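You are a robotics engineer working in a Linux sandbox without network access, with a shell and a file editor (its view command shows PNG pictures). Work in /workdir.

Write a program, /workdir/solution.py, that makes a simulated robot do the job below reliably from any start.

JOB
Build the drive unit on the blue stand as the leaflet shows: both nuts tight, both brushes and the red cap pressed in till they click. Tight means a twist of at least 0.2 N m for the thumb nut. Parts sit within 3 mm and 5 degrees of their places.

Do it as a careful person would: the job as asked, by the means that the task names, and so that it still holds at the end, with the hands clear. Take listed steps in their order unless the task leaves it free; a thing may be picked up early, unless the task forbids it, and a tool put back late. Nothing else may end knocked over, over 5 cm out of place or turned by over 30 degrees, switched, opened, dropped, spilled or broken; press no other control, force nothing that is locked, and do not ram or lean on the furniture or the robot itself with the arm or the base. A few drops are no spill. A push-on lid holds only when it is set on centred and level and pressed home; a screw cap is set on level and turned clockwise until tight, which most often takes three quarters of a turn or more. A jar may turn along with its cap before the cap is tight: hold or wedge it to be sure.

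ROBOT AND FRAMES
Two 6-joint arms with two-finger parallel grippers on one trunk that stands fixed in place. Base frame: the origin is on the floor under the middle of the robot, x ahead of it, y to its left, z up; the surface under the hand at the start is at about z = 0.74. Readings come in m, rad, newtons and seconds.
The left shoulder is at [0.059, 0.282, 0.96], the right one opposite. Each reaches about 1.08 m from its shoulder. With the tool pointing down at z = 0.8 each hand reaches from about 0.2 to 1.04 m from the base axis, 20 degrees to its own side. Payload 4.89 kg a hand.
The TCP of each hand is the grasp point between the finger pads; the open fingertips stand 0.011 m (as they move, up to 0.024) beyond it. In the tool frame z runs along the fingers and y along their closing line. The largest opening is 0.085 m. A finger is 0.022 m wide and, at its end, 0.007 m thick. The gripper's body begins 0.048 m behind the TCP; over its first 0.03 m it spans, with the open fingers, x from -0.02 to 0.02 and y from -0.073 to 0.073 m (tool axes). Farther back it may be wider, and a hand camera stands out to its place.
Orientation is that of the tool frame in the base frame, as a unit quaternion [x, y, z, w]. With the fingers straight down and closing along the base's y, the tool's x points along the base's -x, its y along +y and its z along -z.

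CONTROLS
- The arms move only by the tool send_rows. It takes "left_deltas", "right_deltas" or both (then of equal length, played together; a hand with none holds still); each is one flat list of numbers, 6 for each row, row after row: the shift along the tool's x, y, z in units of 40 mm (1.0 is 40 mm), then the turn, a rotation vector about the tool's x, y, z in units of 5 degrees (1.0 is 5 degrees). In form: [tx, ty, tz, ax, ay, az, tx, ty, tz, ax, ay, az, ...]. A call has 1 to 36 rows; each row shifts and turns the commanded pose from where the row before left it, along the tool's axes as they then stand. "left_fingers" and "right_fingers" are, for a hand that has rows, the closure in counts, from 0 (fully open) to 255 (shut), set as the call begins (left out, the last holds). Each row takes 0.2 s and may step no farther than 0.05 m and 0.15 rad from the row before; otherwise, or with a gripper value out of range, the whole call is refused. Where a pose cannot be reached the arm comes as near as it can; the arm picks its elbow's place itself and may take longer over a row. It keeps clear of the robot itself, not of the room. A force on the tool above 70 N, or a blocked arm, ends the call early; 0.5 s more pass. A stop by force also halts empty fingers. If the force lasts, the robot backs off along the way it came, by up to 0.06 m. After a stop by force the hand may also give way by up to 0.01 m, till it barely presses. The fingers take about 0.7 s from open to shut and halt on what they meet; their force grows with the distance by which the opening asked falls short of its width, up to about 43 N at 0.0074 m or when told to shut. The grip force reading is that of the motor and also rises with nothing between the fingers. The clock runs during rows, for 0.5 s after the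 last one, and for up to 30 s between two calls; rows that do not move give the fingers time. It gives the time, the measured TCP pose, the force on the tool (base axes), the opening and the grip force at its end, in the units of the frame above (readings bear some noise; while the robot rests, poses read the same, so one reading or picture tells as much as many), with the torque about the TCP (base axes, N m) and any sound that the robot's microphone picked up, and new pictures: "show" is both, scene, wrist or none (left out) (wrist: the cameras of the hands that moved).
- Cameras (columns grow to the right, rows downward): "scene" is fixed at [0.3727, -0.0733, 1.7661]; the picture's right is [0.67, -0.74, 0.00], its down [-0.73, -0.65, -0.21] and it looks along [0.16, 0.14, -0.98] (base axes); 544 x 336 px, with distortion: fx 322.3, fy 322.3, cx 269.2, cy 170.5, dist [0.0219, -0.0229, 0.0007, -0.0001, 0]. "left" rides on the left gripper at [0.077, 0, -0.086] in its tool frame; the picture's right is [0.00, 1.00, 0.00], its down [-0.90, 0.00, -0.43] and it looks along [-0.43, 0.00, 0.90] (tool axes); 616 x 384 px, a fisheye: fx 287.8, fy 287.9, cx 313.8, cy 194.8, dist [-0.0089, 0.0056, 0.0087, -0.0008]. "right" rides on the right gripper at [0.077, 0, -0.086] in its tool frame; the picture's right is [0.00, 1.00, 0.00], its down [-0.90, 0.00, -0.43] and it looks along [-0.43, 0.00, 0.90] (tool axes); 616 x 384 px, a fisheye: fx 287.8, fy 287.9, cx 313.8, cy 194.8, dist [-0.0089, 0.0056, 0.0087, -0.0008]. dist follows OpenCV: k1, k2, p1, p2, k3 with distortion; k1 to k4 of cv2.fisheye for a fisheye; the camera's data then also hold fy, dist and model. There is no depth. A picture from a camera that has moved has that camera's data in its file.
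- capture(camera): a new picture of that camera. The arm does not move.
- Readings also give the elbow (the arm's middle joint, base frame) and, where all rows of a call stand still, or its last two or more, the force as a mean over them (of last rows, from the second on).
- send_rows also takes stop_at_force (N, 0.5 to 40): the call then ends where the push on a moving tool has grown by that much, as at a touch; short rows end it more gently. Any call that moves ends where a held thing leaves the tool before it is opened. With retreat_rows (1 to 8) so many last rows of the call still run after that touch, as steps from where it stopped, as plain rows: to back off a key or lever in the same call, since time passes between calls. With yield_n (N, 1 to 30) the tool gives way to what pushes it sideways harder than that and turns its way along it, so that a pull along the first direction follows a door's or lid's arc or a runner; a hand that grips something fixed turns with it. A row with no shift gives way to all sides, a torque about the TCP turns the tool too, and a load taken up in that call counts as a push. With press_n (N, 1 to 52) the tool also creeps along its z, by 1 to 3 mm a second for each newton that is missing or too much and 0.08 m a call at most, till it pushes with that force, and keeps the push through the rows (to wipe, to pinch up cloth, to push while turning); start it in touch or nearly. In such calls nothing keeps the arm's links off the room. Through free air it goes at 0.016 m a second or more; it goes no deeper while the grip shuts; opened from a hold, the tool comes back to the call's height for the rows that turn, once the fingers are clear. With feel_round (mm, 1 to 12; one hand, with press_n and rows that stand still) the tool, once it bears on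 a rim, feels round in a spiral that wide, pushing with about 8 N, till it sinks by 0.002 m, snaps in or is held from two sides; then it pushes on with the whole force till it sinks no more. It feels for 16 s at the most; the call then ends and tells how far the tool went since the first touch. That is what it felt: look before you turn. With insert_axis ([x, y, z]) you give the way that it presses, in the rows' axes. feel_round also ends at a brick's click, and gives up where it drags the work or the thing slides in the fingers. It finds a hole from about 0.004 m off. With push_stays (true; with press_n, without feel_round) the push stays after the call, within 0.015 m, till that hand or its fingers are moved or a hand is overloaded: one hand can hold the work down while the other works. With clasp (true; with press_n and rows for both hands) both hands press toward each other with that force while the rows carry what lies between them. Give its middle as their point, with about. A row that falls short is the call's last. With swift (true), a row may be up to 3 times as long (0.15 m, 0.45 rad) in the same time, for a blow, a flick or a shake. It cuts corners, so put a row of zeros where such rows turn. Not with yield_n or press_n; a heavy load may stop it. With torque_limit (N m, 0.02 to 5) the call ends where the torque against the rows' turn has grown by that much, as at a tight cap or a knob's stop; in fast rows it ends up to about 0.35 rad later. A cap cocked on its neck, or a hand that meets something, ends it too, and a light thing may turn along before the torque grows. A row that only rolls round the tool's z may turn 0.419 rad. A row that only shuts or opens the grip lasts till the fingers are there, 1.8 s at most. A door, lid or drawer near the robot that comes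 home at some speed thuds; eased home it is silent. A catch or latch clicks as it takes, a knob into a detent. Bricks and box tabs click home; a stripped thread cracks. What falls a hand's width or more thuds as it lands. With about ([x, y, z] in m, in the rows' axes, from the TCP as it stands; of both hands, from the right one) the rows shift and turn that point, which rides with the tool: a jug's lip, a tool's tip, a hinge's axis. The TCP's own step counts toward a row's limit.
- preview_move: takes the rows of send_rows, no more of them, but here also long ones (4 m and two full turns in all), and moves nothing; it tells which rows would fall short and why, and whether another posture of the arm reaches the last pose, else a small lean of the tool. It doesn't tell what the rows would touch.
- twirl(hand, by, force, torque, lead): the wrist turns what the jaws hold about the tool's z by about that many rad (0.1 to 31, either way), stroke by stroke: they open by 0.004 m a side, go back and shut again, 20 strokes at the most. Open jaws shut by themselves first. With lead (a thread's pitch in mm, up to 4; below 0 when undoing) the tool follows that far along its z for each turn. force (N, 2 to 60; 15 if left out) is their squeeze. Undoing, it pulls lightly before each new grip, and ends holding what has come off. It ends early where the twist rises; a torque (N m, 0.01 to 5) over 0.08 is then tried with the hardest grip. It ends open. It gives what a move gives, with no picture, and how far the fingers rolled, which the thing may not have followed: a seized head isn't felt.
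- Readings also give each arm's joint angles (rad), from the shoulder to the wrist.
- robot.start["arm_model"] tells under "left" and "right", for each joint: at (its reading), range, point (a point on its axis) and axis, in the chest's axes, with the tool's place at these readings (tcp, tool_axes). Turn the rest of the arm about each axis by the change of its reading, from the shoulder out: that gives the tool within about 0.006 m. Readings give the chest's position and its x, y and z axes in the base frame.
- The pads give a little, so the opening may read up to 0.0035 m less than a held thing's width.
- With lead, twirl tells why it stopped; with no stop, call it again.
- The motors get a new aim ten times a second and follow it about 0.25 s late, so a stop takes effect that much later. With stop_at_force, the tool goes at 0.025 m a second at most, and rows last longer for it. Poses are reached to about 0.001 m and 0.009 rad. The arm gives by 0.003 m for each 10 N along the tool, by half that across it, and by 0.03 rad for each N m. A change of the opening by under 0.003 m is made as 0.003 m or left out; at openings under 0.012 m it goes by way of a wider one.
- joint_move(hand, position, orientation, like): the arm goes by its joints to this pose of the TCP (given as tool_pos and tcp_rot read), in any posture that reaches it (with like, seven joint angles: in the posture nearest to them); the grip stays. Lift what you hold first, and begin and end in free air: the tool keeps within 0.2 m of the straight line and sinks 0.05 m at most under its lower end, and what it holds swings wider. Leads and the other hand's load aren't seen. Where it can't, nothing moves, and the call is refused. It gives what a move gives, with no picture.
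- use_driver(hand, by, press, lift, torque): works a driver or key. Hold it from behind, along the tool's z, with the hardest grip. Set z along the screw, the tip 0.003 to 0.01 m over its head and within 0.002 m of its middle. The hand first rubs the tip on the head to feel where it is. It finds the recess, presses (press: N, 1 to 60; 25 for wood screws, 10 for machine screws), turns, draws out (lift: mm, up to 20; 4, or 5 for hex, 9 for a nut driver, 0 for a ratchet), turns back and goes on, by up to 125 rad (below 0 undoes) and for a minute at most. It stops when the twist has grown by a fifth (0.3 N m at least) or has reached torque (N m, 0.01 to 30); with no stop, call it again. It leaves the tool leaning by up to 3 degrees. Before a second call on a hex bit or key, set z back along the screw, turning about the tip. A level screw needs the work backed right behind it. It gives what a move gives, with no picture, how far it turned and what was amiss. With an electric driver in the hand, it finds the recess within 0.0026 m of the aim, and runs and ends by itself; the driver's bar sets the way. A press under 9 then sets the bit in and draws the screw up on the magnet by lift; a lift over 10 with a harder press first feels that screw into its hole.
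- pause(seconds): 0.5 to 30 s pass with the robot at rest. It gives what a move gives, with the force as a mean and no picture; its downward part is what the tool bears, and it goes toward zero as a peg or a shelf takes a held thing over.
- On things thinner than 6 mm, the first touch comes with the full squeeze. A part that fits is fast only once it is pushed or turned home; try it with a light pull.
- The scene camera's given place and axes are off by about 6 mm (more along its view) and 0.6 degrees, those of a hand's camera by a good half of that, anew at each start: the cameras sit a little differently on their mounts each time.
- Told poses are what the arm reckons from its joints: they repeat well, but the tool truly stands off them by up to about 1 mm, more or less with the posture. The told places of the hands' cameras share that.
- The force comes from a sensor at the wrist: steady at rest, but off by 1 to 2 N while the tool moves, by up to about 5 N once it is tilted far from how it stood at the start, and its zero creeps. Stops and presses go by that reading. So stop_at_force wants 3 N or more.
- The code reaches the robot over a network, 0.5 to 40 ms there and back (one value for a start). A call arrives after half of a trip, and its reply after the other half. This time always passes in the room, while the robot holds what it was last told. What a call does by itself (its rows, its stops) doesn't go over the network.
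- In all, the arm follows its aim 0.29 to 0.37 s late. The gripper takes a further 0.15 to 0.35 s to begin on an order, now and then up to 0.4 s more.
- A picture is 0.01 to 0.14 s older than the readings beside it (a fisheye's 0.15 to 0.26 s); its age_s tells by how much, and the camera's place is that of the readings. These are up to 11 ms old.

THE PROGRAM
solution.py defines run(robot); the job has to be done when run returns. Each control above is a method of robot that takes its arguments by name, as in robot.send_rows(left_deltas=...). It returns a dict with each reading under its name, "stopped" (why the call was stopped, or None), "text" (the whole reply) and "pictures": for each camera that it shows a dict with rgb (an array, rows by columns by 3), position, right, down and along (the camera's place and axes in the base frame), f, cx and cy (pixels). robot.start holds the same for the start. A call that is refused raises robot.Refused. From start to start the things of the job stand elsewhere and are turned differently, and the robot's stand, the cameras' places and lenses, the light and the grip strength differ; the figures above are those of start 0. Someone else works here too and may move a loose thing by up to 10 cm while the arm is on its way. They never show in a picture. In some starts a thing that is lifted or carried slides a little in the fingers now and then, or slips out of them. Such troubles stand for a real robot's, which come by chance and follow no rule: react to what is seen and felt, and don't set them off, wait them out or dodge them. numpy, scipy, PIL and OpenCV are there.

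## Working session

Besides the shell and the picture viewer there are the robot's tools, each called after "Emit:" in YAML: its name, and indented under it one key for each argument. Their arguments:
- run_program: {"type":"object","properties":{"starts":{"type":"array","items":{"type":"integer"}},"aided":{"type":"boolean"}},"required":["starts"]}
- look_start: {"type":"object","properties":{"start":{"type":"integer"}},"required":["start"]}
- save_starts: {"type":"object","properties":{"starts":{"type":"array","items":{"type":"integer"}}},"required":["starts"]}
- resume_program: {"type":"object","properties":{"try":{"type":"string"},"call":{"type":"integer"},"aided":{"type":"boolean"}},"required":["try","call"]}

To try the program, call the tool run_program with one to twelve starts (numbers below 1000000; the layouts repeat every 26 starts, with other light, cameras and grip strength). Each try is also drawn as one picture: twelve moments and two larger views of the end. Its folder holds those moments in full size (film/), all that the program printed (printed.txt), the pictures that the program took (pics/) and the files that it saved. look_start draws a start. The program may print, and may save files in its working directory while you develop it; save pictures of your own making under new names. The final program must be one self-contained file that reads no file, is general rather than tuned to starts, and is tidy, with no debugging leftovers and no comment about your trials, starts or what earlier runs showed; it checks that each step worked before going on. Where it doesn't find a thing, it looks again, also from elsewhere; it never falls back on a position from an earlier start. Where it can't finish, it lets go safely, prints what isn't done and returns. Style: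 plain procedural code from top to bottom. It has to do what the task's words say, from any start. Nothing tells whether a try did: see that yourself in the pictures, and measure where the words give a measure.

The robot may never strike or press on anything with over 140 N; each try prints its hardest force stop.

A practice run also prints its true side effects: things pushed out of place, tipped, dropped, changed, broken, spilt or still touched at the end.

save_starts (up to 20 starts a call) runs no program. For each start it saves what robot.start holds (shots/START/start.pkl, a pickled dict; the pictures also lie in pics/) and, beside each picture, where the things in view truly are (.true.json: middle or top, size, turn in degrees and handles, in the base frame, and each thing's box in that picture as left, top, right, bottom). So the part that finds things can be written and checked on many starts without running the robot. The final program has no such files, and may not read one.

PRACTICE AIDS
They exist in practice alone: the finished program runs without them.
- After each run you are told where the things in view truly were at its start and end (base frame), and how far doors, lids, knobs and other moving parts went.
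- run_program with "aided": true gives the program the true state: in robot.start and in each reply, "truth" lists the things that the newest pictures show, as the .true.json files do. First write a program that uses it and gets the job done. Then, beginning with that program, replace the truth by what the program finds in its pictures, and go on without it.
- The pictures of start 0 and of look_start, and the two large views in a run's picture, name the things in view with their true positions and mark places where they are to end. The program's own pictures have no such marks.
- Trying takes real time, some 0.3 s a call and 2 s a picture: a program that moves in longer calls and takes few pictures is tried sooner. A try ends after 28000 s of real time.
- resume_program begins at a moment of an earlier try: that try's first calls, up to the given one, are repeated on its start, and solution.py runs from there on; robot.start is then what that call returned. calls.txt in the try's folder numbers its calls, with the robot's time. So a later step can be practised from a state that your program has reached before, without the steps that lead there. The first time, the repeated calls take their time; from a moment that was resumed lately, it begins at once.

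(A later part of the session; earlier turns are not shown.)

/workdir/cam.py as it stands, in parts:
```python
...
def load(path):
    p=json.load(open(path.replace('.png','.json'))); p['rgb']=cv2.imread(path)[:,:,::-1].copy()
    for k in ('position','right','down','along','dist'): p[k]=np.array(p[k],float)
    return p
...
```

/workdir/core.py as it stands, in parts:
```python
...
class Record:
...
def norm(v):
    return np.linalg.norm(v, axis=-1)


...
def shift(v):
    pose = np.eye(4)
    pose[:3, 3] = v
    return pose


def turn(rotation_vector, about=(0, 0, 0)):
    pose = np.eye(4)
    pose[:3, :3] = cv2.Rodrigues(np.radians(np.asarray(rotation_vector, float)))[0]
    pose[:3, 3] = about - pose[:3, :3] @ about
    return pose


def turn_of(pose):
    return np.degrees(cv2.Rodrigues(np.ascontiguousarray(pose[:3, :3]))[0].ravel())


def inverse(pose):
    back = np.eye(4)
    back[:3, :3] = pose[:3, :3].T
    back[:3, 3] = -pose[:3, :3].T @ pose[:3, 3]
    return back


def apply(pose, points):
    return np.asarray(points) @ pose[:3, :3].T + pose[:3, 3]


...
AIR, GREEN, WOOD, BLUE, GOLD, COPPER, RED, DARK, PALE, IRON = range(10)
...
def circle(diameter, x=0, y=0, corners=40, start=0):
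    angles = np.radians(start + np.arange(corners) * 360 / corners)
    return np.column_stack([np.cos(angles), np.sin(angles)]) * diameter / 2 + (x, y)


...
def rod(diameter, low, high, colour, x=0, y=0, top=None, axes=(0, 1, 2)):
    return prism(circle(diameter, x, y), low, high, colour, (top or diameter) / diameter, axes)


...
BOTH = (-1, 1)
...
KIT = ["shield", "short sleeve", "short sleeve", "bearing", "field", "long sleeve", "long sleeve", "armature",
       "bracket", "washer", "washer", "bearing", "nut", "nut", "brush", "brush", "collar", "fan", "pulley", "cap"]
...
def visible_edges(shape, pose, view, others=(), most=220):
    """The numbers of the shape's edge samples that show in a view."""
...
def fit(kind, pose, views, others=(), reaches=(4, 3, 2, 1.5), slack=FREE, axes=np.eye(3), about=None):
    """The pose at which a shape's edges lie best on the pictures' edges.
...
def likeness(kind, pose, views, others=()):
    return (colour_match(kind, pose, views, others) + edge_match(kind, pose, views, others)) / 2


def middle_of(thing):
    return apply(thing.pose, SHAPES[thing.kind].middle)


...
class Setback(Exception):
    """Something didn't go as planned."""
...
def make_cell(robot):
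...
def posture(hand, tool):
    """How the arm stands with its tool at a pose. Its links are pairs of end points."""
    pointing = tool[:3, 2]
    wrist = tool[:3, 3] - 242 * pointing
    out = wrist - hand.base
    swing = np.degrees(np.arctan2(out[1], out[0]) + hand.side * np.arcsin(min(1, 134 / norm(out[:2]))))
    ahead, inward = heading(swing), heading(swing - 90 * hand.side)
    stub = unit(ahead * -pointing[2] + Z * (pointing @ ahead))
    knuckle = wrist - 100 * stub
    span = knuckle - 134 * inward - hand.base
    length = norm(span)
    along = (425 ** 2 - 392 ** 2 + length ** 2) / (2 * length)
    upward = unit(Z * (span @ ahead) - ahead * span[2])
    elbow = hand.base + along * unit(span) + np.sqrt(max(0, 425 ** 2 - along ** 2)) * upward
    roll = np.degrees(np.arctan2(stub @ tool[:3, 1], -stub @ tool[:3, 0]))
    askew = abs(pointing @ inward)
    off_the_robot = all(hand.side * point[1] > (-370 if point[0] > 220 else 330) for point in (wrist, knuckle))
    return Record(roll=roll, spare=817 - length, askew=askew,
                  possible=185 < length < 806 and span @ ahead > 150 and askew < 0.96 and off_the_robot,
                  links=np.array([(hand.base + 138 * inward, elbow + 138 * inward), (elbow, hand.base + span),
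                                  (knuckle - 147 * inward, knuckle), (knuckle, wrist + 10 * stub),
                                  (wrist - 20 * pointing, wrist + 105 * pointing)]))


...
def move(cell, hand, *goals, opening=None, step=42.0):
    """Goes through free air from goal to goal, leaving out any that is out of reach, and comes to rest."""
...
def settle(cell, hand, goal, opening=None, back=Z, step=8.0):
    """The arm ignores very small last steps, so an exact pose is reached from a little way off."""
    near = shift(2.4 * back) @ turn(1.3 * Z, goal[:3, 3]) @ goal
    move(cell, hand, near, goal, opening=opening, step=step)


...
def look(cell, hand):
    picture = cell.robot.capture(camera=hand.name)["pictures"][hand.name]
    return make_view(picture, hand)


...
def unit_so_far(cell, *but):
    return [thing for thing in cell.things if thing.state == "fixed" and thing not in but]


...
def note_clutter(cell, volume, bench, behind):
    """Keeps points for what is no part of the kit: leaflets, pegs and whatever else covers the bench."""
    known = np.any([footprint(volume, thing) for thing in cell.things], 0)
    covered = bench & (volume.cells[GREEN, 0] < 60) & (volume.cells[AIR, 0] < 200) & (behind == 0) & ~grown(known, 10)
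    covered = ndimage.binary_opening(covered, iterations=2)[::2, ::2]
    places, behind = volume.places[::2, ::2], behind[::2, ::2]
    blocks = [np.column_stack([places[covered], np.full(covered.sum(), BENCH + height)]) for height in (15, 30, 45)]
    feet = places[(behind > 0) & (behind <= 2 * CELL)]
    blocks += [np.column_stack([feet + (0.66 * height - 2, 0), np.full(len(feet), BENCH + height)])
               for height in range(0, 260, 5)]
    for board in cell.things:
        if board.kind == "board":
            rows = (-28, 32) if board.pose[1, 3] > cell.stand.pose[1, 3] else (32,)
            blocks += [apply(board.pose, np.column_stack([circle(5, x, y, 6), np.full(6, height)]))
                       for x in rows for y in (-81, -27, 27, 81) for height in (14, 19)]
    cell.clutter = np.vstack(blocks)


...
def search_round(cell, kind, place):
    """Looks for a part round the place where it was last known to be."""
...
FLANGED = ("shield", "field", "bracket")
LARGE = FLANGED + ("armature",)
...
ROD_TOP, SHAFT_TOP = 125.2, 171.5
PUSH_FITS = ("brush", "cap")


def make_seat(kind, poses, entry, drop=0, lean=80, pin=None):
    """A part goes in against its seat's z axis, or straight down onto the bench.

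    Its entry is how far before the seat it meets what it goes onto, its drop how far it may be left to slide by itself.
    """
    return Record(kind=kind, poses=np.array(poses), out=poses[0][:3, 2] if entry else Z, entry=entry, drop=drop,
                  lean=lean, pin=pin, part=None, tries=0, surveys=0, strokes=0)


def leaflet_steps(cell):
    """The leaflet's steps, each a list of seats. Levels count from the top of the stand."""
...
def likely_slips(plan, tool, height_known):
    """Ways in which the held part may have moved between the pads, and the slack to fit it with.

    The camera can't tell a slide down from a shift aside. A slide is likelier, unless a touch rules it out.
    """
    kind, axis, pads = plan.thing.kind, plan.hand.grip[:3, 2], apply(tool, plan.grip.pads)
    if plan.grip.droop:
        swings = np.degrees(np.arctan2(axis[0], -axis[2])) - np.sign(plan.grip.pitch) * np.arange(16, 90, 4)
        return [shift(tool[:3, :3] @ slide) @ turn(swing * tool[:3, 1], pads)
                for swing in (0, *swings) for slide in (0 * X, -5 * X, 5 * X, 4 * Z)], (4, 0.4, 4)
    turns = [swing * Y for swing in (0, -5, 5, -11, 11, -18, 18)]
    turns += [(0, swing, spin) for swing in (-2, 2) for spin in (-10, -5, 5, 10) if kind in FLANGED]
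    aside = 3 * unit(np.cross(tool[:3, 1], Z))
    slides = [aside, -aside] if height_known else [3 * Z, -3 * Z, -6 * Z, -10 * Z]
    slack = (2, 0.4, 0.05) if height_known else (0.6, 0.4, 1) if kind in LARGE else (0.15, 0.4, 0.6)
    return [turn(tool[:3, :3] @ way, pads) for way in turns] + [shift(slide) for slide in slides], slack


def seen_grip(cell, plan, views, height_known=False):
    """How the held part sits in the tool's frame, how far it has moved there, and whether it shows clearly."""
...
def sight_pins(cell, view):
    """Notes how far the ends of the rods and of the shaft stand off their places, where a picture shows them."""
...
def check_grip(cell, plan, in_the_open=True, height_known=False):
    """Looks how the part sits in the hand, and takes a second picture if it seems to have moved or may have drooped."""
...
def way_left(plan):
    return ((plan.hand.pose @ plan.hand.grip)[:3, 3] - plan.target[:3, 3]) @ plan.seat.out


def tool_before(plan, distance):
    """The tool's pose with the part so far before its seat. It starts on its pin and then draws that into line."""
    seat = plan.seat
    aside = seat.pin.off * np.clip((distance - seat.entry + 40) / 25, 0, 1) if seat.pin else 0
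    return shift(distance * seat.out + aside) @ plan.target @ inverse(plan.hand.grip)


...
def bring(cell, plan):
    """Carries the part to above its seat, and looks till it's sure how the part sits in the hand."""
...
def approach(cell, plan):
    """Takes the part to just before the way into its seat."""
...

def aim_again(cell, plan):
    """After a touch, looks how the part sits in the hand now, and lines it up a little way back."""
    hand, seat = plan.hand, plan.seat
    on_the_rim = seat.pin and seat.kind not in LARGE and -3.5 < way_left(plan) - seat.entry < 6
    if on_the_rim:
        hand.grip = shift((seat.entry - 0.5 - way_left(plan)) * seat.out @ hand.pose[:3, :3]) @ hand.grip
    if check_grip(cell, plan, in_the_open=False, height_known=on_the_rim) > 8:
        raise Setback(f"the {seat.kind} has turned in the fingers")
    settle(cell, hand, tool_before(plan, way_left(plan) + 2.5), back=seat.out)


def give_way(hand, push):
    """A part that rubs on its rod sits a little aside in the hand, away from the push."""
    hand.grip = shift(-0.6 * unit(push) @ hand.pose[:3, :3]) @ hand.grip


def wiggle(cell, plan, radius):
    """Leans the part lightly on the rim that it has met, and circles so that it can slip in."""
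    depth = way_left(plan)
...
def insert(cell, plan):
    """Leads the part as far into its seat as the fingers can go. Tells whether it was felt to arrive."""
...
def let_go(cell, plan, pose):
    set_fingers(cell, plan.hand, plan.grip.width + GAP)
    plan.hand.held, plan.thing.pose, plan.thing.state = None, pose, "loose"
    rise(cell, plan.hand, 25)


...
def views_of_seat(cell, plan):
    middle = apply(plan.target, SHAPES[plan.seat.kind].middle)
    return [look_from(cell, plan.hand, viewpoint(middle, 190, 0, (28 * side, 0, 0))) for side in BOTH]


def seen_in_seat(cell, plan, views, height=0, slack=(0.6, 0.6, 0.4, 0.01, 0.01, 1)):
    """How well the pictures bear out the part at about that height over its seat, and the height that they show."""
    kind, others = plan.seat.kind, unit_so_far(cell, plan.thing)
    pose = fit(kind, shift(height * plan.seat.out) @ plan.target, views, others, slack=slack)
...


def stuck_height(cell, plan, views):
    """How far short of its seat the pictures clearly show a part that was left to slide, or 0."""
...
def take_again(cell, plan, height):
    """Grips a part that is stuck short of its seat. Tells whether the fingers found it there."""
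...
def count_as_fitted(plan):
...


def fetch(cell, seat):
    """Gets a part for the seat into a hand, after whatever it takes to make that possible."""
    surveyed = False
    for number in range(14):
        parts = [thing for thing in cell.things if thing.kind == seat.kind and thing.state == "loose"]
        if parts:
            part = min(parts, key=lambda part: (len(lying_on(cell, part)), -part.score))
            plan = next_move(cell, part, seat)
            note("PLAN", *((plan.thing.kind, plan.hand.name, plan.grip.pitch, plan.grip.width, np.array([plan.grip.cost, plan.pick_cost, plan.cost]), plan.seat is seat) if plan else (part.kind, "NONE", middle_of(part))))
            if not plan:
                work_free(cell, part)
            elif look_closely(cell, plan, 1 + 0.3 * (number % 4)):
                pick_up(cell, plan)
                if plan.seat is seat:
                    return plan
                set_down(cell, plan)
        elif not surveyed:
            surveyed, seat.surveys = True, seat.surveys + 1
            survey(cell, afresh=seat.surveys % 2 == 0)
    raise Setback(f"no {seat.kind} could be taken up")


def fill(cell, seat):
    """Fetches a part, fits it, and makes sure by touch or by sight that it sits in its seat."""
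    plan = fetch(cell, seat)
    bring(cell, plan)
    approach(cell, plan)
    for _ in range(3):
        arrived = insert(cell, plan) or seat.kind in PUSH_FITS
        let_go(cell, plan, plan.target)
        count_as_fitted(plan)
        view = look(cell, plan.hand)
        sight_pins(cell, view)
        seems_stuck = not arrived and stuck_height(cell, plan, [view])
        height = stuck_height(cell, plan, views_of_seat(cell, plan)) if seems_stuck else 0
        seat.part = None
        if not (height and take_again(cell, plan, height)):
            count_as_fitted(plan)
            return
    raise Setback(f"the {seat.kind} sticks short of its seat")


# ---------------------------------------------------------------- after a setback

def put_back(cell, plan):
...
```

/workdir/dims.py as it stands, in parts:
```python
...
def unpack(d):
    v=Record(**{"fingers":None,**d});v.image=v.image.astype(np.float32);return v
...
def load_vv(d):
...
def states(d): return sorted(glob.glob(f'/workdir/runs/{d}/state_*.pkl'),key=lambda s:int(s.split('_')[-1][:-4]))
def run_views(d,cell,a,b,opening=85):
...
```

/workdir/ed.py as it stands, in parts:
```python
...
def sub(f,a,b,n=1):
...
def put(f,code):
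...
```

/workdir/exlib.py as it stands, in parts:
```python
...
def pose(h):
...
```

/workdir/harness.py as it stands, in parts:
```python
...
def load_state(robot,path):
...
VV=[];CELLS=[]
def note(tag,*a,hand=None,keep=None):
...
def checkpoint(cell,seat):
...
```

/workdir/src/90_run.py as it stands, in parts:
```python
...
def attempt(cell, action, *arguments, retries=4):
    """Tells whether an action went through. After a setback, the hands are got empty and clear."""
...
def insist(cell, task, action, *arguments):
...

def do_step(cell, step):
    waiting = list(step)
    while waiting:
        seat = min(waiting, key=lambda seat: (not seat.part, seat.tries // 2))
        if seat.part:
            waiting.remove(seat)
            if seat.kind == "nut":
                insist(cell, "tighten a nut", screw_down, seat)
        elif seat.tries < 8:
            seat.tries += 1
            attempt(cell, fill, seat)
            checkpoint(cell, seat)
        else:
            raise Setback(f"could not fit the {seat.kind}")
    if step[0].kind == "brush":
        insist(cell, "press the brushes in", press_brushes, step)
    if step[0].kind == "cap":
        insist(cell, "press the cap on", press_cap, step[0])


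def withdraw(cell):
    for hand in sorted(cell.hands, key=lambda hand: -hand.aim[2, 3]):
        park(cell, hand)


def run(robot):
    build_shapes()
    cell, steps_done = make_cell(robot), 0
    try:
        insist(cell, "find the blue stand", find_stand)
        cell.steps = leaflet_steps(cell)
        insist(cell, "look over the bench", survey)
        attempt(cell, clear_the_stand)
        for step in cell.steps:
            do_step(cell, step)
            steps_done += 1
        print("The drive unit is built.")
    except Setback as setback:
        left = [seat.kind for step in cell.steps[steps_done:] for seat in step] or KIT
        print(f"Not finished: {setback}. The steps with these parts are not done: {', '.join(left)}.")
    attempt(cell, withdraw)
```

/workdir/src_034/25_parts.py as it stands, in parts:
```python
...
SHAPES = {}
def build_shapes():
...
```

View /workdir/view/a.png

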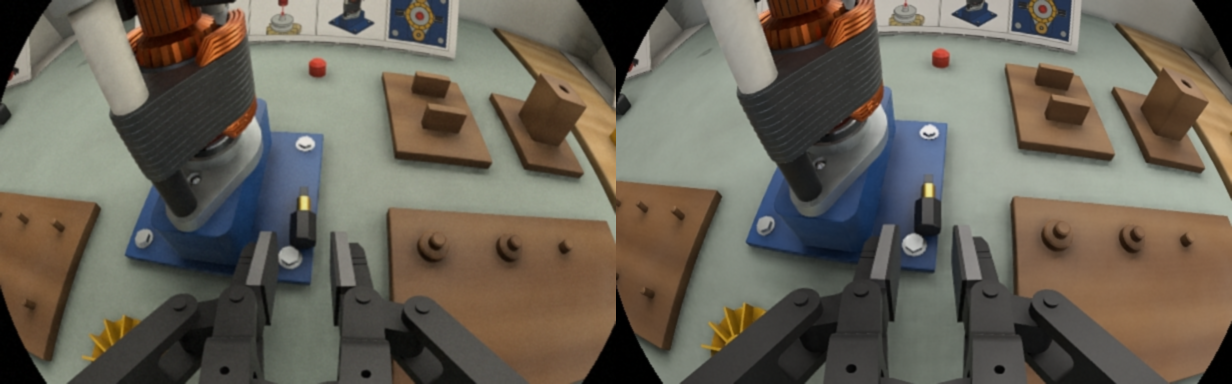

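```bash
cd /workdir; cp -r src src_035; grep -l "hardest press" runs/0[23]*/printed.txt; sed -n 1,62p src/25_parts.py; sed -n '/def colour_match/,/^def /p' src/*.py; cat > t30.py <<'EOF'
"likeness of fitted parts / empty seats in the view after each release"
from dims import *
import sys
build_shapes();out=[]
for d in sys.argv[2:]:
    d=os.path.basename(d);caps=[int(l.split()[0]) for l in open(f'runs/{d}/calls.txt') if 'capture' in l]
    pics=[int(os.path.basename(f).split('_')[0]) for f in glob.glob(f'runs/{d}/pics/*.png')];pics=sorted(p for p in pics if p>0)
    assert len(caps)==len(pics),(d,len(caps),len(pics))
    for s in states(d):
        c=load_state(None,s);p=c.plan
        if not p or p.seat.part is not p.thing: continue
        n=pics[np.searchsorted(caps,c.n)-1];v=run_views(d,c,n,n,p.hand.opening)[0];row=dict(d=d,n=n,kind=p.seat.kind,pitch=p.grip.pitch,drop=p.drop)
        row['own']=seen_in_seat(c,p,[v])[0];row['edges']=len(visible_edges(SHAPES[p.seat.kind],p.target,v,unit_so_far(c,p.thing)))
        for t in unit_so_far(c):
            if t.kind in LARGE:
                o=unit_so_far(c,t);q=fit(t.kind,t.pose,[v],o,slack=(0.6,0.6,0.4,0.01,0.01,1));row[t.kind]=(likeness(t.kind,q,[v],o),len(visible_edges(SHAPES[t.kind],q,v,o)))
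        nxt=[x for x in sum(c.steps,[]) if not x.part]
        if nxt: x=nxt[0];row['empty']=(x.kind,seen_in_seat(c,Record(seat=x,target=x.poses[0],thing=None),[v])[0])
        out.append(row)
pickle.dump(out,open(sys.argv[1],'wb'))
EOF
(python3 t30.py /tmp/a.pkl runs/029* runs/030* runs/032* & python3 t30.py /tmp/b.pkl runs/033* runs/034* runs/035*; wait)
```

```text
runs/035_start27/printed.txt
# ---------------------------------------------------------------- the kit

ROD = 39.0
SIDEWAYS = (1, 2, 0)
BOTH = (-1, 1)


def flange(tip):
    return hull(circle(56, corners=60), circle(tip, 0, ROD), circle(tip, 0, -ROD))


def kit_solids():
    """Every part with its z along the motor's axis, from its lowest face up; a brush from its tip back.

    The ends of the rods and of the shaft count from their tops and have no edges where they are cut off.
    """
    return {
        "stand": [prism(box(116, 110), 0, 5.6, BLUE), prism(box(44, 100, radius=8), 5.6, 39.5, BLUE),
                  *[rod(13.2, 5.6, 6.3, PALE, 46.1 * a, 42.1 * b) for a in BOTH for b in BOTH],
                  *[rod(4, 39.5, 46, PALE, 0, 24.5 * a) for a in BOTH], rod(11.5, 8, 39.5, AIR)],
        "shield": [prism(flange(20), 0, 8, PALE), rod(38, 8, 14, PALE), rod(31.5, 8, 14, AIR), rod(15, 0, 8, AIR),
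                   *[rod(5.4, 0, 8, AIR, 0, 24.5 * a) for a in BOTH],
                   *[rod(5.7, 8, 126, PALE, 0, ROD * a) for a in BOTH]],
        "field": [*[prism(box(6, 9, 24.7, angle=a + b), low, low + 8, COPPER)
                    for low in (0, 38) for a in (0, 180) for b in (-36, -18, 0, 18, 36)],
                  prism(flange(16), 8, 38, IRON), rod(42.8, 8, 38, AIR),
                  *[rod(7, 8, 38, AIR, 0, ROD * a) for a in BOTH]],
        "armature": [rod(8.8, 0.5, 128.5, PALE), rod(9.6, 128.5, 202.4, PALE), rod(9.6, 202.4, 204, PALE, top=7),
                     rod(15, 49.5, 55.5, PALE), rod(24, 55.5, 58.5, COPPER, top=33), rod(33, 58.5, 68, COPPER),
                     rod(39.3, 68, 98, IRON), rod(33, 98, 105, COPPER),
                     rod(33, 105, 108, COPPER, top=24), rod(23.6, 108, 128.5, COPPER)],
        "bracket": [*[prism(box(14, 17, 21 * a), 0, 18, DARK) for a in BOTH],
                    *[rod(14, low, low + 1, GOLD, 0, 9, axes=SIDEWAYS) for low in (-29, 28)],
                    rod(9, -29, 29, AIR, 0, 9, axes=SIDEWAYS),
                    prism(flange(20), 18, 25.2, PALE), rod(38.3, 25.2, 31.6, PALE),
                    rod(31.5, 25.2, 31.6, AIR), rod(15, 18, 25.2, AIR),
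                    *[rod(7.4, 18, 25.2, AIR, 0, ROD * a) for a in BOTH]],
        "bearing": [rod(30, 0, 9, PALE), rod(24.6, 0, 9, RED), rod(16.4, 0, 9, PALE), rod(11, 0, 9, AIR)],
        "short sleeve": [rod(12.7, 0, 27, DARK), rod(7, 0, 27, AIR)],
        "long sleeve": [rod(12.9, 0, 35, PALE), rod(7, 0, 35, AIR)],
        "washer": [rod(18, 0, 2.4, PALE), rod(7.3, 0, 2.4, AIR)],
        "nut": [rod(15, 0, 6.2, GOLD), rod(25, 6.2, 14, GOLD), rod(25, 14, 15, GOLD, top=23.8), rod(6.5, 0, 15, AIR)],
        "brush": [prism(box(4.8, 4.8), 0, 7, IRON), rod(7.5, 7, 18.6, GOLD),
                  prism(circle(14.8, corners=8, start=22.5), 18.6, 35.4, DARK)],
        "collar": [rod(17.8, 0, 14.8, GOLD), rod(10.4, 0, 14.8, AIR)],
        "fan": [rod(56, 0, 1.5, GOLD), rod(20, 1.5, 12, GOLD),
                *[prism(box(18.4, 1.5, 18.8, angle=a), 1.5, 12, GOLD) for a in range(0, 360, 30)],
                rod(10.2, 0, 12, AIR)],
        "pulley": [rod(40, 0, 3.5, PALE), rod(40, 3.5, 9, PALE, top=28), rod(28, 9, 14.5, PALE, top=40),
                   rod(40, 14.5, 18, PALE), rod(10.4, 0, 18, AIR)],
        "cap": [rod(17, 0, 11.7, RED), rod(17, 11.7, 15.1, RED, top=11.2), rod(10.4, 0, 10, AIR)],
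        "rod's end": [rod(6, -16, -1, PALE), rod(6, -1, 0, PALE, top=4.2)],
        "shaft's end": [rod(9.9, -20, -1.6, PALE), rod(9.9, -1.6, 0, PALE, top=7)],
        "post": [prism(box(100, 80), 0, 9, WOOD), prism(box(40, 40, radius=4), 9, 61, WOOD),
                 rod(11.5, 20, 61, AIR)],
        "cradle": [prism(box(110, 80), 0, 9, WOOD),
                   *[prism(box(8, 32, 24 * a), 9, 29, WOOD) for a in BOTH]],
        "board": [prism(box(116, 210), 0, 9, WOOD)],
    }


FIXTURES = ("board", "post", "cradle")
def colour_match(kind, pose, views, others=()):
    """How much of a shape shows its own colours, less how much of what lies just round it does so too."""
    shape, sums = SHAPES[kind], np.array([(0.0, 5.0), (0.0, 3.0)])
    skin, normals, colours = shape.skin[:600], shape.normals[:600], shape.colours[:600]
    mirrors_the_bench = (colours >= PALE) & (normals @ pose[2, :3] < 0.4)
    for view in views:
        eye = apply(inverse(pose), view.pose[:3, 3])
        facing = np.clip(np.sum(normals * unit(eye - skin), 1), 0, 1) ** 2
        facing *= ~hidden_by(shape, skin + normals, eye) * np.where(mirrors_the_bench, 0.1, 1)
        edges = visible_edges(shape, pose, view, most=120)
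        ways = unit(shape.points[edges] - eye)
        aside = unit(np.cross(ways, shape.tangents[edges]))
        aside *= np.sign(np.sum(aside * shape.outward[edges], 1, keepdims=True))
        beside = shape.points[edges] + aside * (0.8 + norm(eye - shape.middle) / 150)
        clear = ~hidden_by(shape, beside + 250 * ways, eye)
        rim = colour_at(shape, shape.points[edges] - 0.9 * shape.outward[edges])
        for row, (points, expected, weights) in enumerate(((skin, colours, facing), (beside, rim, clear))):
            points = apply(pose, points)
            weights = weights * in_sight(view, points, others)
            sums[row] += weights @ (look_up(colour_layers(view), project(view, points), expected) / 255), weights.sum()
    return sums[0, 0] / sums[0, 1] - sums[1, 0] / sums[1, 1]


def likeness(kind, pose, views, others=()):
```

```bash
cd /workdir; cat > t31.py <<'EOF'
import pickle,numpy as np
R=pickle.load(open('/tmp/a.pkl','rb'))+pickle.load(open('/tmp/b.pkl','rb'))
bad=lambda r:r['d'] in('035_start30','034_start125')
G=[r for r in R if not bad(r)]
kinds=list(dict.fromkeys(r['kind'] for r in R))
for k in kinds:
    a=sorted((round(float(r['own']),2),r['pitch'],r['edges']) for r in G if r['kind']==k);e=sorted(round(float(r['empty'][1]),2) for r in G if r.get('empty',[0])[0]==k)
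    print(k,len(a),a[:6],'med',a[len(a)//2][0],'| empty med',e and e[len(e)//2],e[-4:])
for k in kinds:
    print(k,{L:np.percentile([r[L][0] for r in G if r['kind']==k],[0,10,50]).round(2).tolist() for L in('shield','field','armature','bracket') if any(L in r for r in G if r['kind']==k)})
for r in R:
    if bad(r): print(r['d'][:3],r['kind'],round(r['own'],2),{L:round(float(r[L][0]),2) for L in('shield','field','armature','bracket') if L in r})
EOF
python3 t31.py
```

```text
Traceback (most recent call last):
  File "/workdir/t31.py", line 2, in <module>
    R=pickle.load(open('/tmp/a.pkl','rb'))+pickle.load(open('/tmp/b.pkl','rb'))
                  ~~~~^^^^^^^^^^^^^^^^^^^
FileNotFoundError: [Errno 2] No such file or directory: '/tmp/a.pkl'
```

```bash
cd /workdir; ls -la t30.py /tmp/*.pkl; time python3 t30.py /tmp/c.pkl runs/035_start30; ls -la /tmp/*.pkl
```

```text
-rw-r--r-- 1 agent agent 2877491 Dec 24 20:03 /tmp/16.pkl
-rw-r--r-- 1 agent agent    5137 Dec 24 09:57 /tmp/F0.pkl
-rw-r--r-- 1 agent agent    5137 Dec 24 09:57 /tmp/F1.pkl
-rw-r--r-- 1 agent agent    5137 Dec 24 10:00 /tmp/F10.pkl
-rw-r--r-- 1 agent agent    5137 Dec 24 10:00 /tmp/F11.pkl
-rw-r--r-- 1 agent agent    5137 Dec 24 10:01 /tmp/F12.pkl
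-rw-r--r-- 1 agent agent    5137 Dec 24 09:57 /tmp/F13.pkl
-rw-r--r-- 1 agent agent    5137 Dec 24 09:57 /tmp/F14.pkl
-rw-r--r-- 1 agent agent    5137 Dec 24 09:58 /tmp/F15.pkl
-rw-r--r-- 1 agent agent    5137 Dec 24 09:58 /tmp/F16.pkl
-rw-r--r-- 1 agent agent    5137 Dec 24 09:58 /tmp/F17.pkl
-rw-r--r-- 1 agent agent    5137 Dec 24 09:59 /tmp/F18.pkl
-rw-r--r-- 1 agent agent    5137 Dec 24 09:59 /tmp/F19.pkl
-rw-r--r-- 1 agent agent    5137 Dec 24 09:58 /tmp/F2.pkl
-rw-r--r-- 1 agent agent    5137 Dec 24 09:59 /tmp/F20.pkl
-rw-r--r-- 1 agent agent    5137 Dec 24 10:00 /tmp/F21.pkl
-rw-r--r-- 1 agent agent    5137 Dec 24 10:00 /tmp/F22.pkl
-rw-r--r-- 1 agent agent    5137 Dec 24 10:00 /tmp/F23.pkl
-rw-r--r-- 1 agent agent    5137 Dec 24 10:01 /tmp/F24.pkl
-rw-r--r-- 1 agent agent    5137 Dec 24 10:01 /tmp/F25.pkl
-rw-r--r-- 1 agent agent    5137 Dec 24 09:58 /tmp/F3.pkl
-rw-r--r-- 1 agent agent    5137 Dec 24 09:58 /tmp/F4.pkl
-rw-r--r-- 1 agent agent    5137 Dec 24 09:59 /tmp/F5.pkl
-rw-r--r-- 1 agent agent    5137 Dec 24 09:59 /tmp/F6.pkl
-rw-r--r-- 1 agent agent    5137 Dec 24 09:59 /tmp/F7.pkl
-rw-r--r-- 1 agent agent    4929 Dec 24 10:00 /tmp/F8.pkl
-rw-r--r-- 1 agent agent    5137 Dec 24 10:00 /tmp/F9.pkl
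-rw-r--r-- 1 agent agent   47834 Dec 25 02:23 /tmp/b.pkl
-rw-r--r-- 1 agent agent 2800351 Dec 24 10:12 /tmp/state_78.pkl
-rw-r--r-- 1 agent agent    1309 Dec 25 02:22 t30.py
-rw-r--r-- 1 agent agent 2877491 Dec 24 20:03 /tmp/16.pkl
-rw-r--r-- 1 agent agent    5137 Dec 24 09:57 /tmp/F0.pkl
-rw-r--r-- 1 agent agent    5137 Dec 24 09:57 /tmp/F1.pkl
-rw-r--r-- 1 agent agent    5137 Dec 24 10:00 /tmp/F10.pkl
-rw-r--r-- 1 agent agent    5137 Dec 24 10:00 /tmp/F11.pkl
-rw-r--r-- 1 agent agent    5137 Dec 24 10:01 /tmp/F12.pkl
-rw-r--r-- 1 agent agent    5137 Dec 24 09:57 /tmp/F13.pkl
-rw-r--r-- 1 agent agent    5137 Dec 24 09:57 /tmp/F14.pkl
-rw-r--r-- 1 agent agent    5137 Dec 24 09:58 /tmp/F15.pkl
-rw-r--r-- 1 agent agent    5137 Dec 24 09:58 /tmp/F16.pkl
-rw-r--r-- 1 agent agent    5137 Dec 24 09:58 /tmp/F17.pkl
-rw-r--r-- 1 agent agent    5137 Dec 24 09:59 /tmp/F18.pkl
-rw-r--r-- 1 agent agent    5137 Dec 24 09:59 /tmp/F19.pkl
-rw-r--r-- 1 agent agent    5137 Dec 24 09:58 /tmp/F2.pkl
-rw-r--r-- 1 agent agent    5137 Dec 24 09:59 /tmp/F20.pkl
-rw-r--r-- 1 agent agent    5137 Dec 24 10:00 /tmp/F21.pkl
-rw-r--r-- 1 agent agent    5137 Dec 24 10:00 /tmp/F22.pkl
-rw-r--r-- 1 agent agent    5137 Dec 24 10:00 /tmp/F23.pkl
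-rw-r--r-- 1 agent agent    5137 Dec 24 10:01 /tmp/F24.pkl
-rw-r--r-- 1 agent agent    5137 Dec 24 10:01 /tmp/F25.pkl
-rw-r--r-- 1 agent agent    5137 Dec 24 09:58 /tmp/F3.pkl
-rw-r--r-- 1 agent agent    5137 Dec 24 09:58 /tmp/F4.pkl
-rw-r--r-- 1 agent agent    5137 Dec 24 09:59 /tmp/F5.pkl
-rw-r--r-- 1 agent agent    5137 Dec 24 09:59 /tmp/F6.pkl
-rw-r--r-- 1 agent agent    5137 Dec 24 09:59 /tmp/F7.pkl
-rw-r--r-- 1 agent agent    4929 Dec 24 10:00 /tmp/F8.pkl
-rw-r--r-- 1 agent agent    5137 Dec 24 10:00 /tmp/F9.pkl
-rw-r--r-- 1 agent agent   47834 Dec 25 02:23 /tmp/b.pkl
-rw-r--r-- 1 agent agent    2890 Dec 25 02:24 /tmp/c.pkl
-rw-r--r-- 1 agent agent 2800351 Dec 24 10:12 /tmp/state_78.pkl
real	0m6.403s
user	0m5.644s
sys	0m0.490s
```

```bash
cd /workdir; time python3 t30.py /tmp/a.pkl runs/029* runs/030* runs/032* 2>&1 | tail -5; python3 t31.py; free -m
```

```text
shield 24 [(0.68, 0, 179), (0.69, 0, 220), (0.7, 0, 177), (0.71, 0, 220), (0.73, 0, 220), (0.73, 0, 220)] med 0.75 | empty med [] []
bearing 42 [(-0.0, 0, 110), (0.2, 0, 152), (0.2, 0, 152), (0.22, 0, 153), (0.23, 0, 154), (0.24, 0, 153)] med 0.4 | empty med 0.13 [0.26, 0.26, 0.27, 0.27]
short sleeve 50 [(-0.0, 75, 1), (0.02, 75, 4), (0.14, 75, 5), (0.31, 75, 13), (0.43, 30, 74), (0.46, 30, 72)] med 0.67 | empty med 0.13 [0.19, 0.19, 0.21, 0.23]
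field 21 [(0.55, 0, 220), (0.56, 0, 220), (0.59, 0, 220), (0.59, 0, 220), (0.61, 0, 220), (0.61, 0, 220)] med 0.62 | empty med 0.12 [0.17, 0.18, 0.19, 0.21]
armature 21 [(0.15, -75, 72), (0.19, -75, 74), (0.2, -75, 73), (0.2, -75, 74), (0.21, -75, 80), (0.3, -75, 74)] med 0.4 | empty med 0.11 [0.14, 0.15, 0.15, 0.15]
long sleeve 42 [(-0.12, 0, 12), (-0.07, 0, 5), (0.07, 0, 3), (0.16, -75, 73), (0.2, 0, 29), (0.23, -75, 73)] med 0.43 | empty med 0.09 [0.32, 0.32, 0.35, 0.36]
bracket 21 [(0.58, -30, 208), (0.6, -30, 205), (0.6, -30, 210), (0.61, -30, 207), (0.61, -30, 207), (0.63, -30, 206)] med 0.66 | empty med 0.08 [0.12, 0.16, 0.18, 0.22]
washer 42 [(-0.03, 0, 31), (0.17, 0, 58), (0.19, 0, 14), (0.19, 0, 56), (0.2, 0, 39), (0.22, 0, 57)] med 0.32 | empty med 0.28 [0.37, 0.37, 0.38, 0.4]
nut 42 [(0.44, 0, 164), (0.45, 0, 163), (0.49, 0, 157), (0.51, 0, 160), (0.52, -15, 169), (0.57, 0, 164)] med 0.78 | empty med 0.12 [0.26, 0.26, 0.29, 0.31]
brush 42 [(0.09, -90, 17), (0.19, -90, 20), (0.21, -90, 24), (0.22, -90, 22), (0.22, -90, 27), (0.24, -90, 27)] med 0.44 | empty med 0.1 [0.19, 0.2, 0.25, 0.28]
collar 21 [(0.5, -45, 56), (0.51, 0, 59), (0.53, 0, 61), (0.53, 75, 59), (0.55, 0, 61), (0.55, 0, 66)] med 0.63 | empty med 0.13 [0.16, 0.19, 0.19, 0.23]
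fan 21 [(0.64, 0, 220), (0.65, 0, 220), (0.66, 0, 220), (0.66, 0, 220), (0.66, 0, 220), (0.67, 0, 220)] med 0.71 | empty med 0.11 [0.14, 0.22, 0.23, 0.24]
pulley 21 [(0.69, -15, 197), (0.71, 0, 199), (0.72, 0, 194), (0.72, 0, 197), (0.72, 0, 198), (0.73, 0, 193)] med 0.75 | empty med 0.16 [0.19, 0.2, 0.2, 0.2]
cap 21 [(0.79, 15, 105), (0.8, 0, 104), (0.81, 0, 104), (0.84, 0, 104), (0.84, 0, 105), (0.85, 0, 104)] med 0.85 | empty med 0.06 [0.06, 0.07, 0.11, 0.11]
shield {'shield': [0.68, 0.7, 0.75]}
               total        used        free      shared  buff/cache   available
Mem:            3984         338        3243          13         633        3646
Swap:              0           0           0
real	1m5.844s
user	0m57.942s
sys	0m4.311s
Traceback (most recent call last):
  File "/workdir/t31.py", line 10, in <module>
    print(k,{L:np.percentile([r[L][0] for r in G if r['kind']==k],[0,10,50]).round(2).tolist() for L in('shield','field','armature','bracket') if any(L in r for r in G if r['kind']==k)})
                              ~^^^
KeyError: 'field'
```

```bash
cd /workdir; sed -i "s/for r in G if r\['kind'\]==k\],\[0,10,50\]/for r in G if r['kind']==k and L in r],[0,10,50]/" t31.py; python3 t31.py | tail -n +15
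```

```text
shield {'shield': [0.68, 0.7, 0.75]}
bearing {'shield': [0.16, 0.44, 0.64], 'field': [0.0, 0.3, 0.4], 'armature': [-0.02, 0.11, 0.18], 'bracket': [0.62, 0.66, 0.7]}
short sleeve {'shield': [0.36, 0.61, 0.68]}
field {'shield': [0.62, 0.64, 0.67], 'field': [0.55, 0.59, 0.62]}
armature {'shield': [-0.02, 0.0, 0.11], 'field': [0.0, 0.0, 0.18], 'armature': [0.15, 0.2, 0.4]}
long sleeve {'shield': [-0.1, 0.3, 0.51], 'field': [0.37, 0.47, 0.54], 'armature': [0.18, 0.39, 0.54]}
bracket {'shield': [0.1, 0.12, 0.56], 'field': [0.0, 0.0, 0.47], 'armature': [-0.07, 0.01, 0.08], 'bracket': [0.58, 0.6, 0.66]}
washer {'shield': [-0.02, 0.18, 0.52], 'field': [-0.03, 0.0, 0.31], 'armature': [-0.01, 0.03, 0.11], 'bracket': [0.46, 0.57, 0.66]}
nut {'shield': [0.16, 0.24, 0.56], 'field': [0.0, 0.0, 0.47], 'armature': [-0.04, 0.05, 0.17], 'bracket': [0.37, 0.51, 0.64]}
brush {'shield': [0.15, 0.24, 0.51], 'field': [-0.07, -0.0, 0.25], 'armature': [0.04, 0.09, 0.22], 'bracket': [0.38, 0.48, 0.6]}
collar {'shield': [0.0, 0.13, 0.45], 'field': [0.0, 0.24, 0.34], 'armature': [-0.09, 0.01, 0.13], 'bracket': [0.15, 0.53, 0.65]}
fan {'shield': [0.35, 0.42, 0.47], 'field': [0.2, 0.31, 0.36], 'armature': [0.22, 0.25, 0.33], 'bracket': [0.34, 0.38, 0.44]}
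pulley {'shield': [0.36, 0.4, 0.5], 'field': [0.27, 0.29, 0.36], 'armature': [-0.17, -0.12, -0.06], 'bracket': [0.31, 0.38, 0.44]}
cap {'shield': [0.0, 0.28, 0.51], 'field': [0.0, 0.25, 0.32], 'armature': [0.0, 0.0, 0.0], 'bracket': [0.0, 0.35, 0.46]}
034 shield 0.77 {'shield': 0.77}
034 bearing 0.46 {'shield': 0.72}
034 short sleeve 0.7 {'shield': 0.71}
034 short sleeve 0.73 {'shield': 0.61}
034 field 0.63 {'shield': 0.66, 'field': 0.63}
034 armature 0.57 {'shield': 0.56, 'field': 0.57, 'armature': 0.57}
034 long sleeve 0.56 {'shield': 0.4, 'field': 0.62, 'armature': 0.34}
034 long sleeve 0.53 {'shield': 0.66, 'field': 0.64, 'armature': 0.56}
034 bracket 0.71 {'shield': 0.46, 'field': 0.55, 'armature': 0.34, 'bracket': 0.71}
034 bearing 0.36 {'shield': 0.53, 'field': 0.45, 'armature': 0.15, 'bracket': 0.72}
034 washer 0.48 {'shield': 0.23, 'field': 0.0, 'armature': 0.19, 'bracket': 0.69}
034 washer 0.39 {'shield': 0.66, 'field': 0.52, 'armature': 0.08, 'bracket': 0.64}
034 nut 0.65 {'shield': 0.53, 'field': 0.63, 'armature': 0.23, 'bracket': 0.2}
034 nut 0.82 {'shield': 0.64, 'field': 0.59, 'armature': 0.38, 'bracket': 0.07}
034 brush 0.06 {'shield': 0.47, 'field': 0.44, 'armature': 0.3, 'bracket': 0.17}
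034 brush 0.04 {'shield': 0.31, 'field': 0.32, 'armature': 0.32, 'bracket': 0.2}
035 shield 0.74 {'shield': 0.74}
035 bearing 0.54 {'shield': 0.74}
035 short sleeve 0.69 {'shield': 0.6}
035 short sleeve 0.04 {'shield': -0.04}
035 field 0.01 {'shield': 0.14, 'field': 0.01}
035 armature 0.44 {'shield': 0.19, 'field': 0.25, 'armature': 0.44}
035 long sleeve 0.02 {'shield': 0.08, 'field': 0.4, 'armature': 0.24}
035 long sleeve 0.0 {'shield': 0.0, 'field': 0.0, 'armature': 0.0}
035 long sleeve 0.0 {'shield': 0.0, 'field': 0.0, 'armature': 0.0}
035 long sleeve 0.0 {'shield': 0.17, 'field': 0.25, 'armature': 0.0}
035 long sleeve 0.0 {'shield': 0.07, 'field': -0.06, 'armature': 0.0}
035 long sleeve 0.0 {'shield': 0.0, 'field': 0.0, 'armature': 0.0}
035 long sleeve 0.0 {'shield': 0.0, 'field': 0.0, 'armature': 0.0}
035 long sleeve 0.0 {'shield': 0.07, 'field': 0.12, 'armature': 0.05}
035 long sleeve 0.0 {'shield': 0.09, 'field': 0.0, 'armature': 0.0}
```

```bash
cd /workdir; cat > e.py <<'EOF'
from ed import *
sub(60,"(knuckle - 147 * inward, knuckle), (knuckle, wrist + 10 * stub),","(knuckle - 147 * inward, knuckle), (knuckle - 24 * stub, wrist + 10 * stub),")
sub(70,"leaflets, pegs and whatever","leaflets, bolts, pegs and whatever")
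sub(70,"""    for board in cell.things:
        if board.kind == "board":
            rows""","""    blocks += [apply(cell.stand.pose, np.column_stack([circle(12, *bolt, 12), np.full(12, 8)])) for bolt in BOLTS]
    for board in cell.things:
        if board.kind == "board":
            rows""")
sub(25,"*[rod(13.2, 5.6, 6.3, PALE, 46.1 * a, 42.1 * b) for a in BOTH for b in BOTH],","*[rod(13.2, 5.6, 6.3, PALE, *bolt) for bolt in BOLTS],")
sub(25,"BOTH = (-1, 1)\n","BOTH = (-1, 1)\nBOLTS = [(46.1 * a, 42.1 * b) for a in BOTH for b in BOTH]\n")
sub(82,"""A slide is likelier, unless a touch rules it out.
""","""A slide is likelier, unless a touch rules it out.
    Only a large part has the weight to swing far.
""")
sub(82,"for swing in (0, -5, 5, -11, 11, -18, 18)]","for swing in (0, -5, 5, -11, 11, -18, 18) if kind in LARGE or not swing]")
put(85,'''
def aim_again(cell, plan):
    """After a touch, looks how the part sits in the hand now, and lines it up a little way back.

    A small part that is well onto its pin is kept in line by that, and can only have slid along it.
    """
    hand, seat, grip = plan.hand, plan.seat, plan.hand.grip
    depth = seat.entry - way_left(plan) if seat.pin and seat.kind not in LARGE else -np.inf
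    on_the_rim = -6 < depth < 3.5
    if on_the_rim:
        hand.grip = shift((depth - 0.5) * seat.out @ hand.pose[:3, :3]) @ grip
    moved = check_grip(cell, plan, in_the_open=False, height_known=on_the_rim)
    if moved > 2 and depth >= 3.5:
        hand.grip = grip @ shift((inverse(grip) @ hand.grip)[2, 3] * Z)
    elif moved > 8:
        raise Setback(f"the {seat.kind} has turned in the fingers")
    settle(cell, hand, tool_before(plan, way_left(plan) + 2.5), back=seat.out)
''')
sub(85,'''def fetch(cell, seat):''','''def shows_in_place(cell, seat, views):
    fitted = Record(seat=seat, thing=seat.part, target=seat.part.pose)
    return any(seen_in_seat(cell, fitted, [view])[0] > 0.28 for view in views)


def check_unit(cell, plan, views):
    """Looks whether the part is in its seat, and the unit under it as it was. A carrier vouches for all below it."""
    seats = [seat for step in cell.steps for seat in step if seat.part]
    carriers, emptied = [seat for seat in seats if seat.kind in CARRIERS], []
    if len(views) == 1 and not all(shows_in_place(cell, seat, views) for seat in (plan.seat, carriers[-1])):
        views = views + views_of_seat(cell, plan)
    note("unit", len(views), [[round(seen_in_seat(cell, Record(seat=s, thing=s.part, target=s.part.pose), [v])[0], 2).item() for v in views] for s in (plan.seat, carriers[-1])])
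    while carriers and not shows_in_place(cell, carriers[-1], views):
        emptied = seats[seats.index(carriers.pop()):]
    if not emptied and not shows_in_place(cell, plan.seat, views):
        emptied = [plan.seat] if search_round(cell, plan.seat.kind, middle_of(plan.thing)) else []
    for seat in emptied:
        cell.things.remove(seat.part)
        seat.part, seat.done = None, False
    if emptied:
        raise Setback(f"the {emptied[0].kind} is not in its seat")


def fetch(cell, seat):''')
put(85,'''
def fill(cell, seat):
    """Fetches a part, fits it, and makes sure by touch and by sight that it sits in its seat."""
    plan = fetch(cell, seat)
    bring(cell, plan)
    approach(cell, plan)
    for _ in range(3):
        arrived = insert(cell, plan) or seat.kind in PUSH_FITS
        let_go(cell, plan, plan.target)
        count_as_fitted(plan)
        views, height = [look(cell, plan.hand)], 0
        sight_pins(cell, views[0])
        if not arrived and stuck_height(cell, plan, views):
            views += views_of_seat(cell, plan)
            height = stuck_height(cell, plan, views[1:])
        seat.part = None
        if not (height and take_again(cell, plan, height)):
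            count_as_fitted(plan)
            check_unit(cell, plan, views)
            return
    raise Setback(f"the {seat.kind} sticks short of its seat")
''')
sub(78,'PUSH_FITS = ("brush", "cap")\n','PUSH_FITS = ("brush", "cap")\nCARRIERS = FLANGED + ("collar", "fan", "pulley", "cap")\n')
sub(78,"pin=pin, part=None, tries=0","pin=pin, part=None, done=False, tries=0")
s=open('src/90_run.py').read()
a,b=s.index('def do_step'),s.index('def withdraw')
s=s[:a]+'''def steps_left(cell):
    steps = [[seat for seat in step if not seat.done] for step in cell.steps]
    return [step for step in steps if step]


def make_fast(cell, seats):
    if seats[0].kind == "nut":
        insist(cell, "tighten a nut", screw_down, seats[0])
    elif seats[0].kind == "brush":
        insist(cell, "press the brushes in", press_brushes, seats)
    elif seats[0].kind == "cap":
        insist(cell, "press the cap on", press_cap, seats[0])
    for seat in seats:
        seat.done = True


def work_on(cell, step):
    """Does the next thing that a step needs. Each part is made fast at once, but a brush waits for the other."""
    filled, empty = [seat for seat in step if seat.part], [seat for seat in step if not seat.part]
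    if filled and not (empty and step[0].kind == "brush"):
        make_fast(cell, filled)
        return
    seat = min(empty, key=lambda seat: seat.tries // 2)
    if seat.tries == 8:
        raise Setback(f"could not fit the {seat.kind}")
    seat.tries += 1
    attempt(cell, fill, seat)
    checkpoint(cell, seat)


'''+s[b:]
open('src/90_run.py','w').write(s)
put(90,'''
def run(robot):
    build_shapes()
    cell = make_cell(robot)
    try:
        insist(cell, "find the blue stand", find_stand)
        cell.steps = leaflet_steps(cell)
        insist(cell, "look over the bench", survey)
        attempt(cell, clear_the_stand)
        while steps_left(cell):
            work_on(cell, steps_left(cell)[0])
        print("The drive unit is built.")
    except Setback as setback:
        left = [seat.kind for step in steps_left(cell) for seat in step] or KIT
        print(f"Not finished: {setback}. These parts are not fitted or not fast: {', '.join(left)}.")
    attempt(cell, withdraw)
''')
EOF
python3 e.py; sh build.sh; python3 strip.py
cat > t32.py <<'EOF'
"replay small-part in-hand fits"
from dims import *
import sys,re
build_shapes();G=sys.modules[move.__module__].__dict__;G['note']=lambda *a,**k:None
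for d in sys.argv[1:]:
    d=os.path.basename(d);VV=load_vv(d);lines=open(f'runs/{d}/printed.txt').read().split('\n');prev=''
    for i,l in enumerate(lines):
        m=re.match(r'\s+inhand \[(.*?)\] \[(.*?)\] (\S+) (\S+) (\S+) #(\d+)',l)
        if m:
            t=np.array(m.group(1).split(),float);r=np.array(m.group(2).split(),float);k,_,v,p=VV[int(m.group(6))]
            if k not in LARGE and (norm(r)>3 or norm(t)>1.5):
                st=next((x for x in lines[i:] if x.startswith('== state')),None)
                c=load_state(None,f'runs/{d}/state_{st.split()[2][:-1]}.pkl');v=unpack(v);g=inverse(v.tool)@p;mid=apply(g,SHAPES[k].middle)
                h=c.plan.hand;h.grip=g0=shift(-t)@turn(-r,mid)@g;h.pose=v.tool;c.plan.thing.state='held'
                if c.plan.thing.kind!=k: continue
                g,mv,cl=seen_grip(c,c.plan,[v],prev in('advanced','felt') and int(m.group(3))>=-9)
                print(d,k,prev,'#'+m.group(6),t.round(1),r.round(),'->',(apply(g,SHAPES[k].middle)-apply(g0,SHAPES[k].middle)).round(1),turn_of(g@inverse(g0)).round(),cl)
        w=l.split()
        if w and w[0] in('grasp','advanced','felt','inhand','before'): prev=w[0]
EOF
python3 t32.py runs/029* runs/03[0-5]* 2>&1 | tail -50
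```

```text
unused globals {'run'}
angle_between unused  undefined  shadows {'b', 'a'}
swing_to unused  undefined  shadows {'b', 'a'}
between unused  undefined  shadows {'b', 'a'}
rim_edges unused  undefined  shadows {'a'}
make_shape unused  undefined  shadows {'b', 'a'}
hidden_by unused  undefined  shadows {'b', 'a'}
kit_solids unused  undefined  shadows {'b', 'a'}
hand_boxes unused  undefined  shadows {'b', 'a'}
examine unused  undefined  shadows {'b', 'a'}
rows_between unused  undefined  shadows {'b', 'a'}
box_points unused  undefined  shadows {'b', 'a'}
safe_heights unused  undefined  shadows {'b', 'a'}
plan_push unused  undefined  shadows {'b', 'a'}
2354 lines; long: []
029_start107 brush grasp #83 [0.7 0.1 4.8] [ 0. 16. -0.] -> [-0.   0.3 -0. ] [ 0. -0. -0.] True
029_start113 long sleeve grasp #40 [0.3 0.  0.3] [ -0. -12.   0.] -> [0. 0. 0.] [0. 0. 0.] False
029_start116 brush grasp #92 [ 0.   0.2 -1.4] [ 0. -4. -0.] -> [-0.   0.2 -0. ] [ 0. -0. -0.] True
029_start116 cap grasp #114 [-1.2  0.4 -2. ] [-1.  3. -1.] -> [-1.1  0.4 -2. ] [-1.  3. -1.] True
030_start114 short sleeve advanced #14 [-2.5  0.   1. ] [-0.  1. -0.] -> [-2.5  0.   1. ] [-0.  1. -0.] True
030_start114 short sleeve advanced #16 [ 1.3  0.  -0.9] [-0. -2. -0.] -> [ 1.3  0.  -0.9] [-0. -2. -0.] True
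030_start118 short sleeve advanced #18 [-5.3 -0.1  8.5] [ 0. -1. -0.] -> [ 0.2 -0.   0.1] [0. 1. 0.] True
030_start118 washer grasp #86 [-0.  -0.  -3.2] [-0.  0.  0.] -> [-0.  -0.1 -3.2] [-0.  0.  0.] True
030_start118 washer advanced #92 [-0.1 -0.  -0. ] [ 0.  4. -0.] -> [-0.  -0.  -0.1] [0. 1. 0.] True
030_start120 long sleeve advanced #33 [0.6 0.  2.1] [-0. -0.  0.] -> [0.6 0.  2.1] [-0. -0.  0.] True
030_start120 cap grasp #106 [ 0.1  0.2 -2.6] [ 0. -2.  0.] -> [ 0.1  0.2 -2.7] [ 0. -2.  0.] True
030_start120 cap inhand #107 [ 0.1  0.3 -2.5] [ 0. -2.  0.] -> [ 0.1  0.3 -2.6] [ 0. -2.  0.] True
Traceback (most recent call last):
  File "/workdir/t32.py", line 6, in <module>
    d=os.path.basename(d);VV=load_vv(d);lines=open(f'runs/{d}/printed.txt').read().split('\n');prev=''
                             ~~~~~~~^^^
  File "/workdir/dims.py", line 83, in load_vv
    f=open(('' if '/' in d else '/workdir/runs/')+d+'/VV.pkl','rb');L=[]
FileNotFoundError: [Errno 2] No such file or directory: '/workdir/runs/031_start10/VV.pkl'
```

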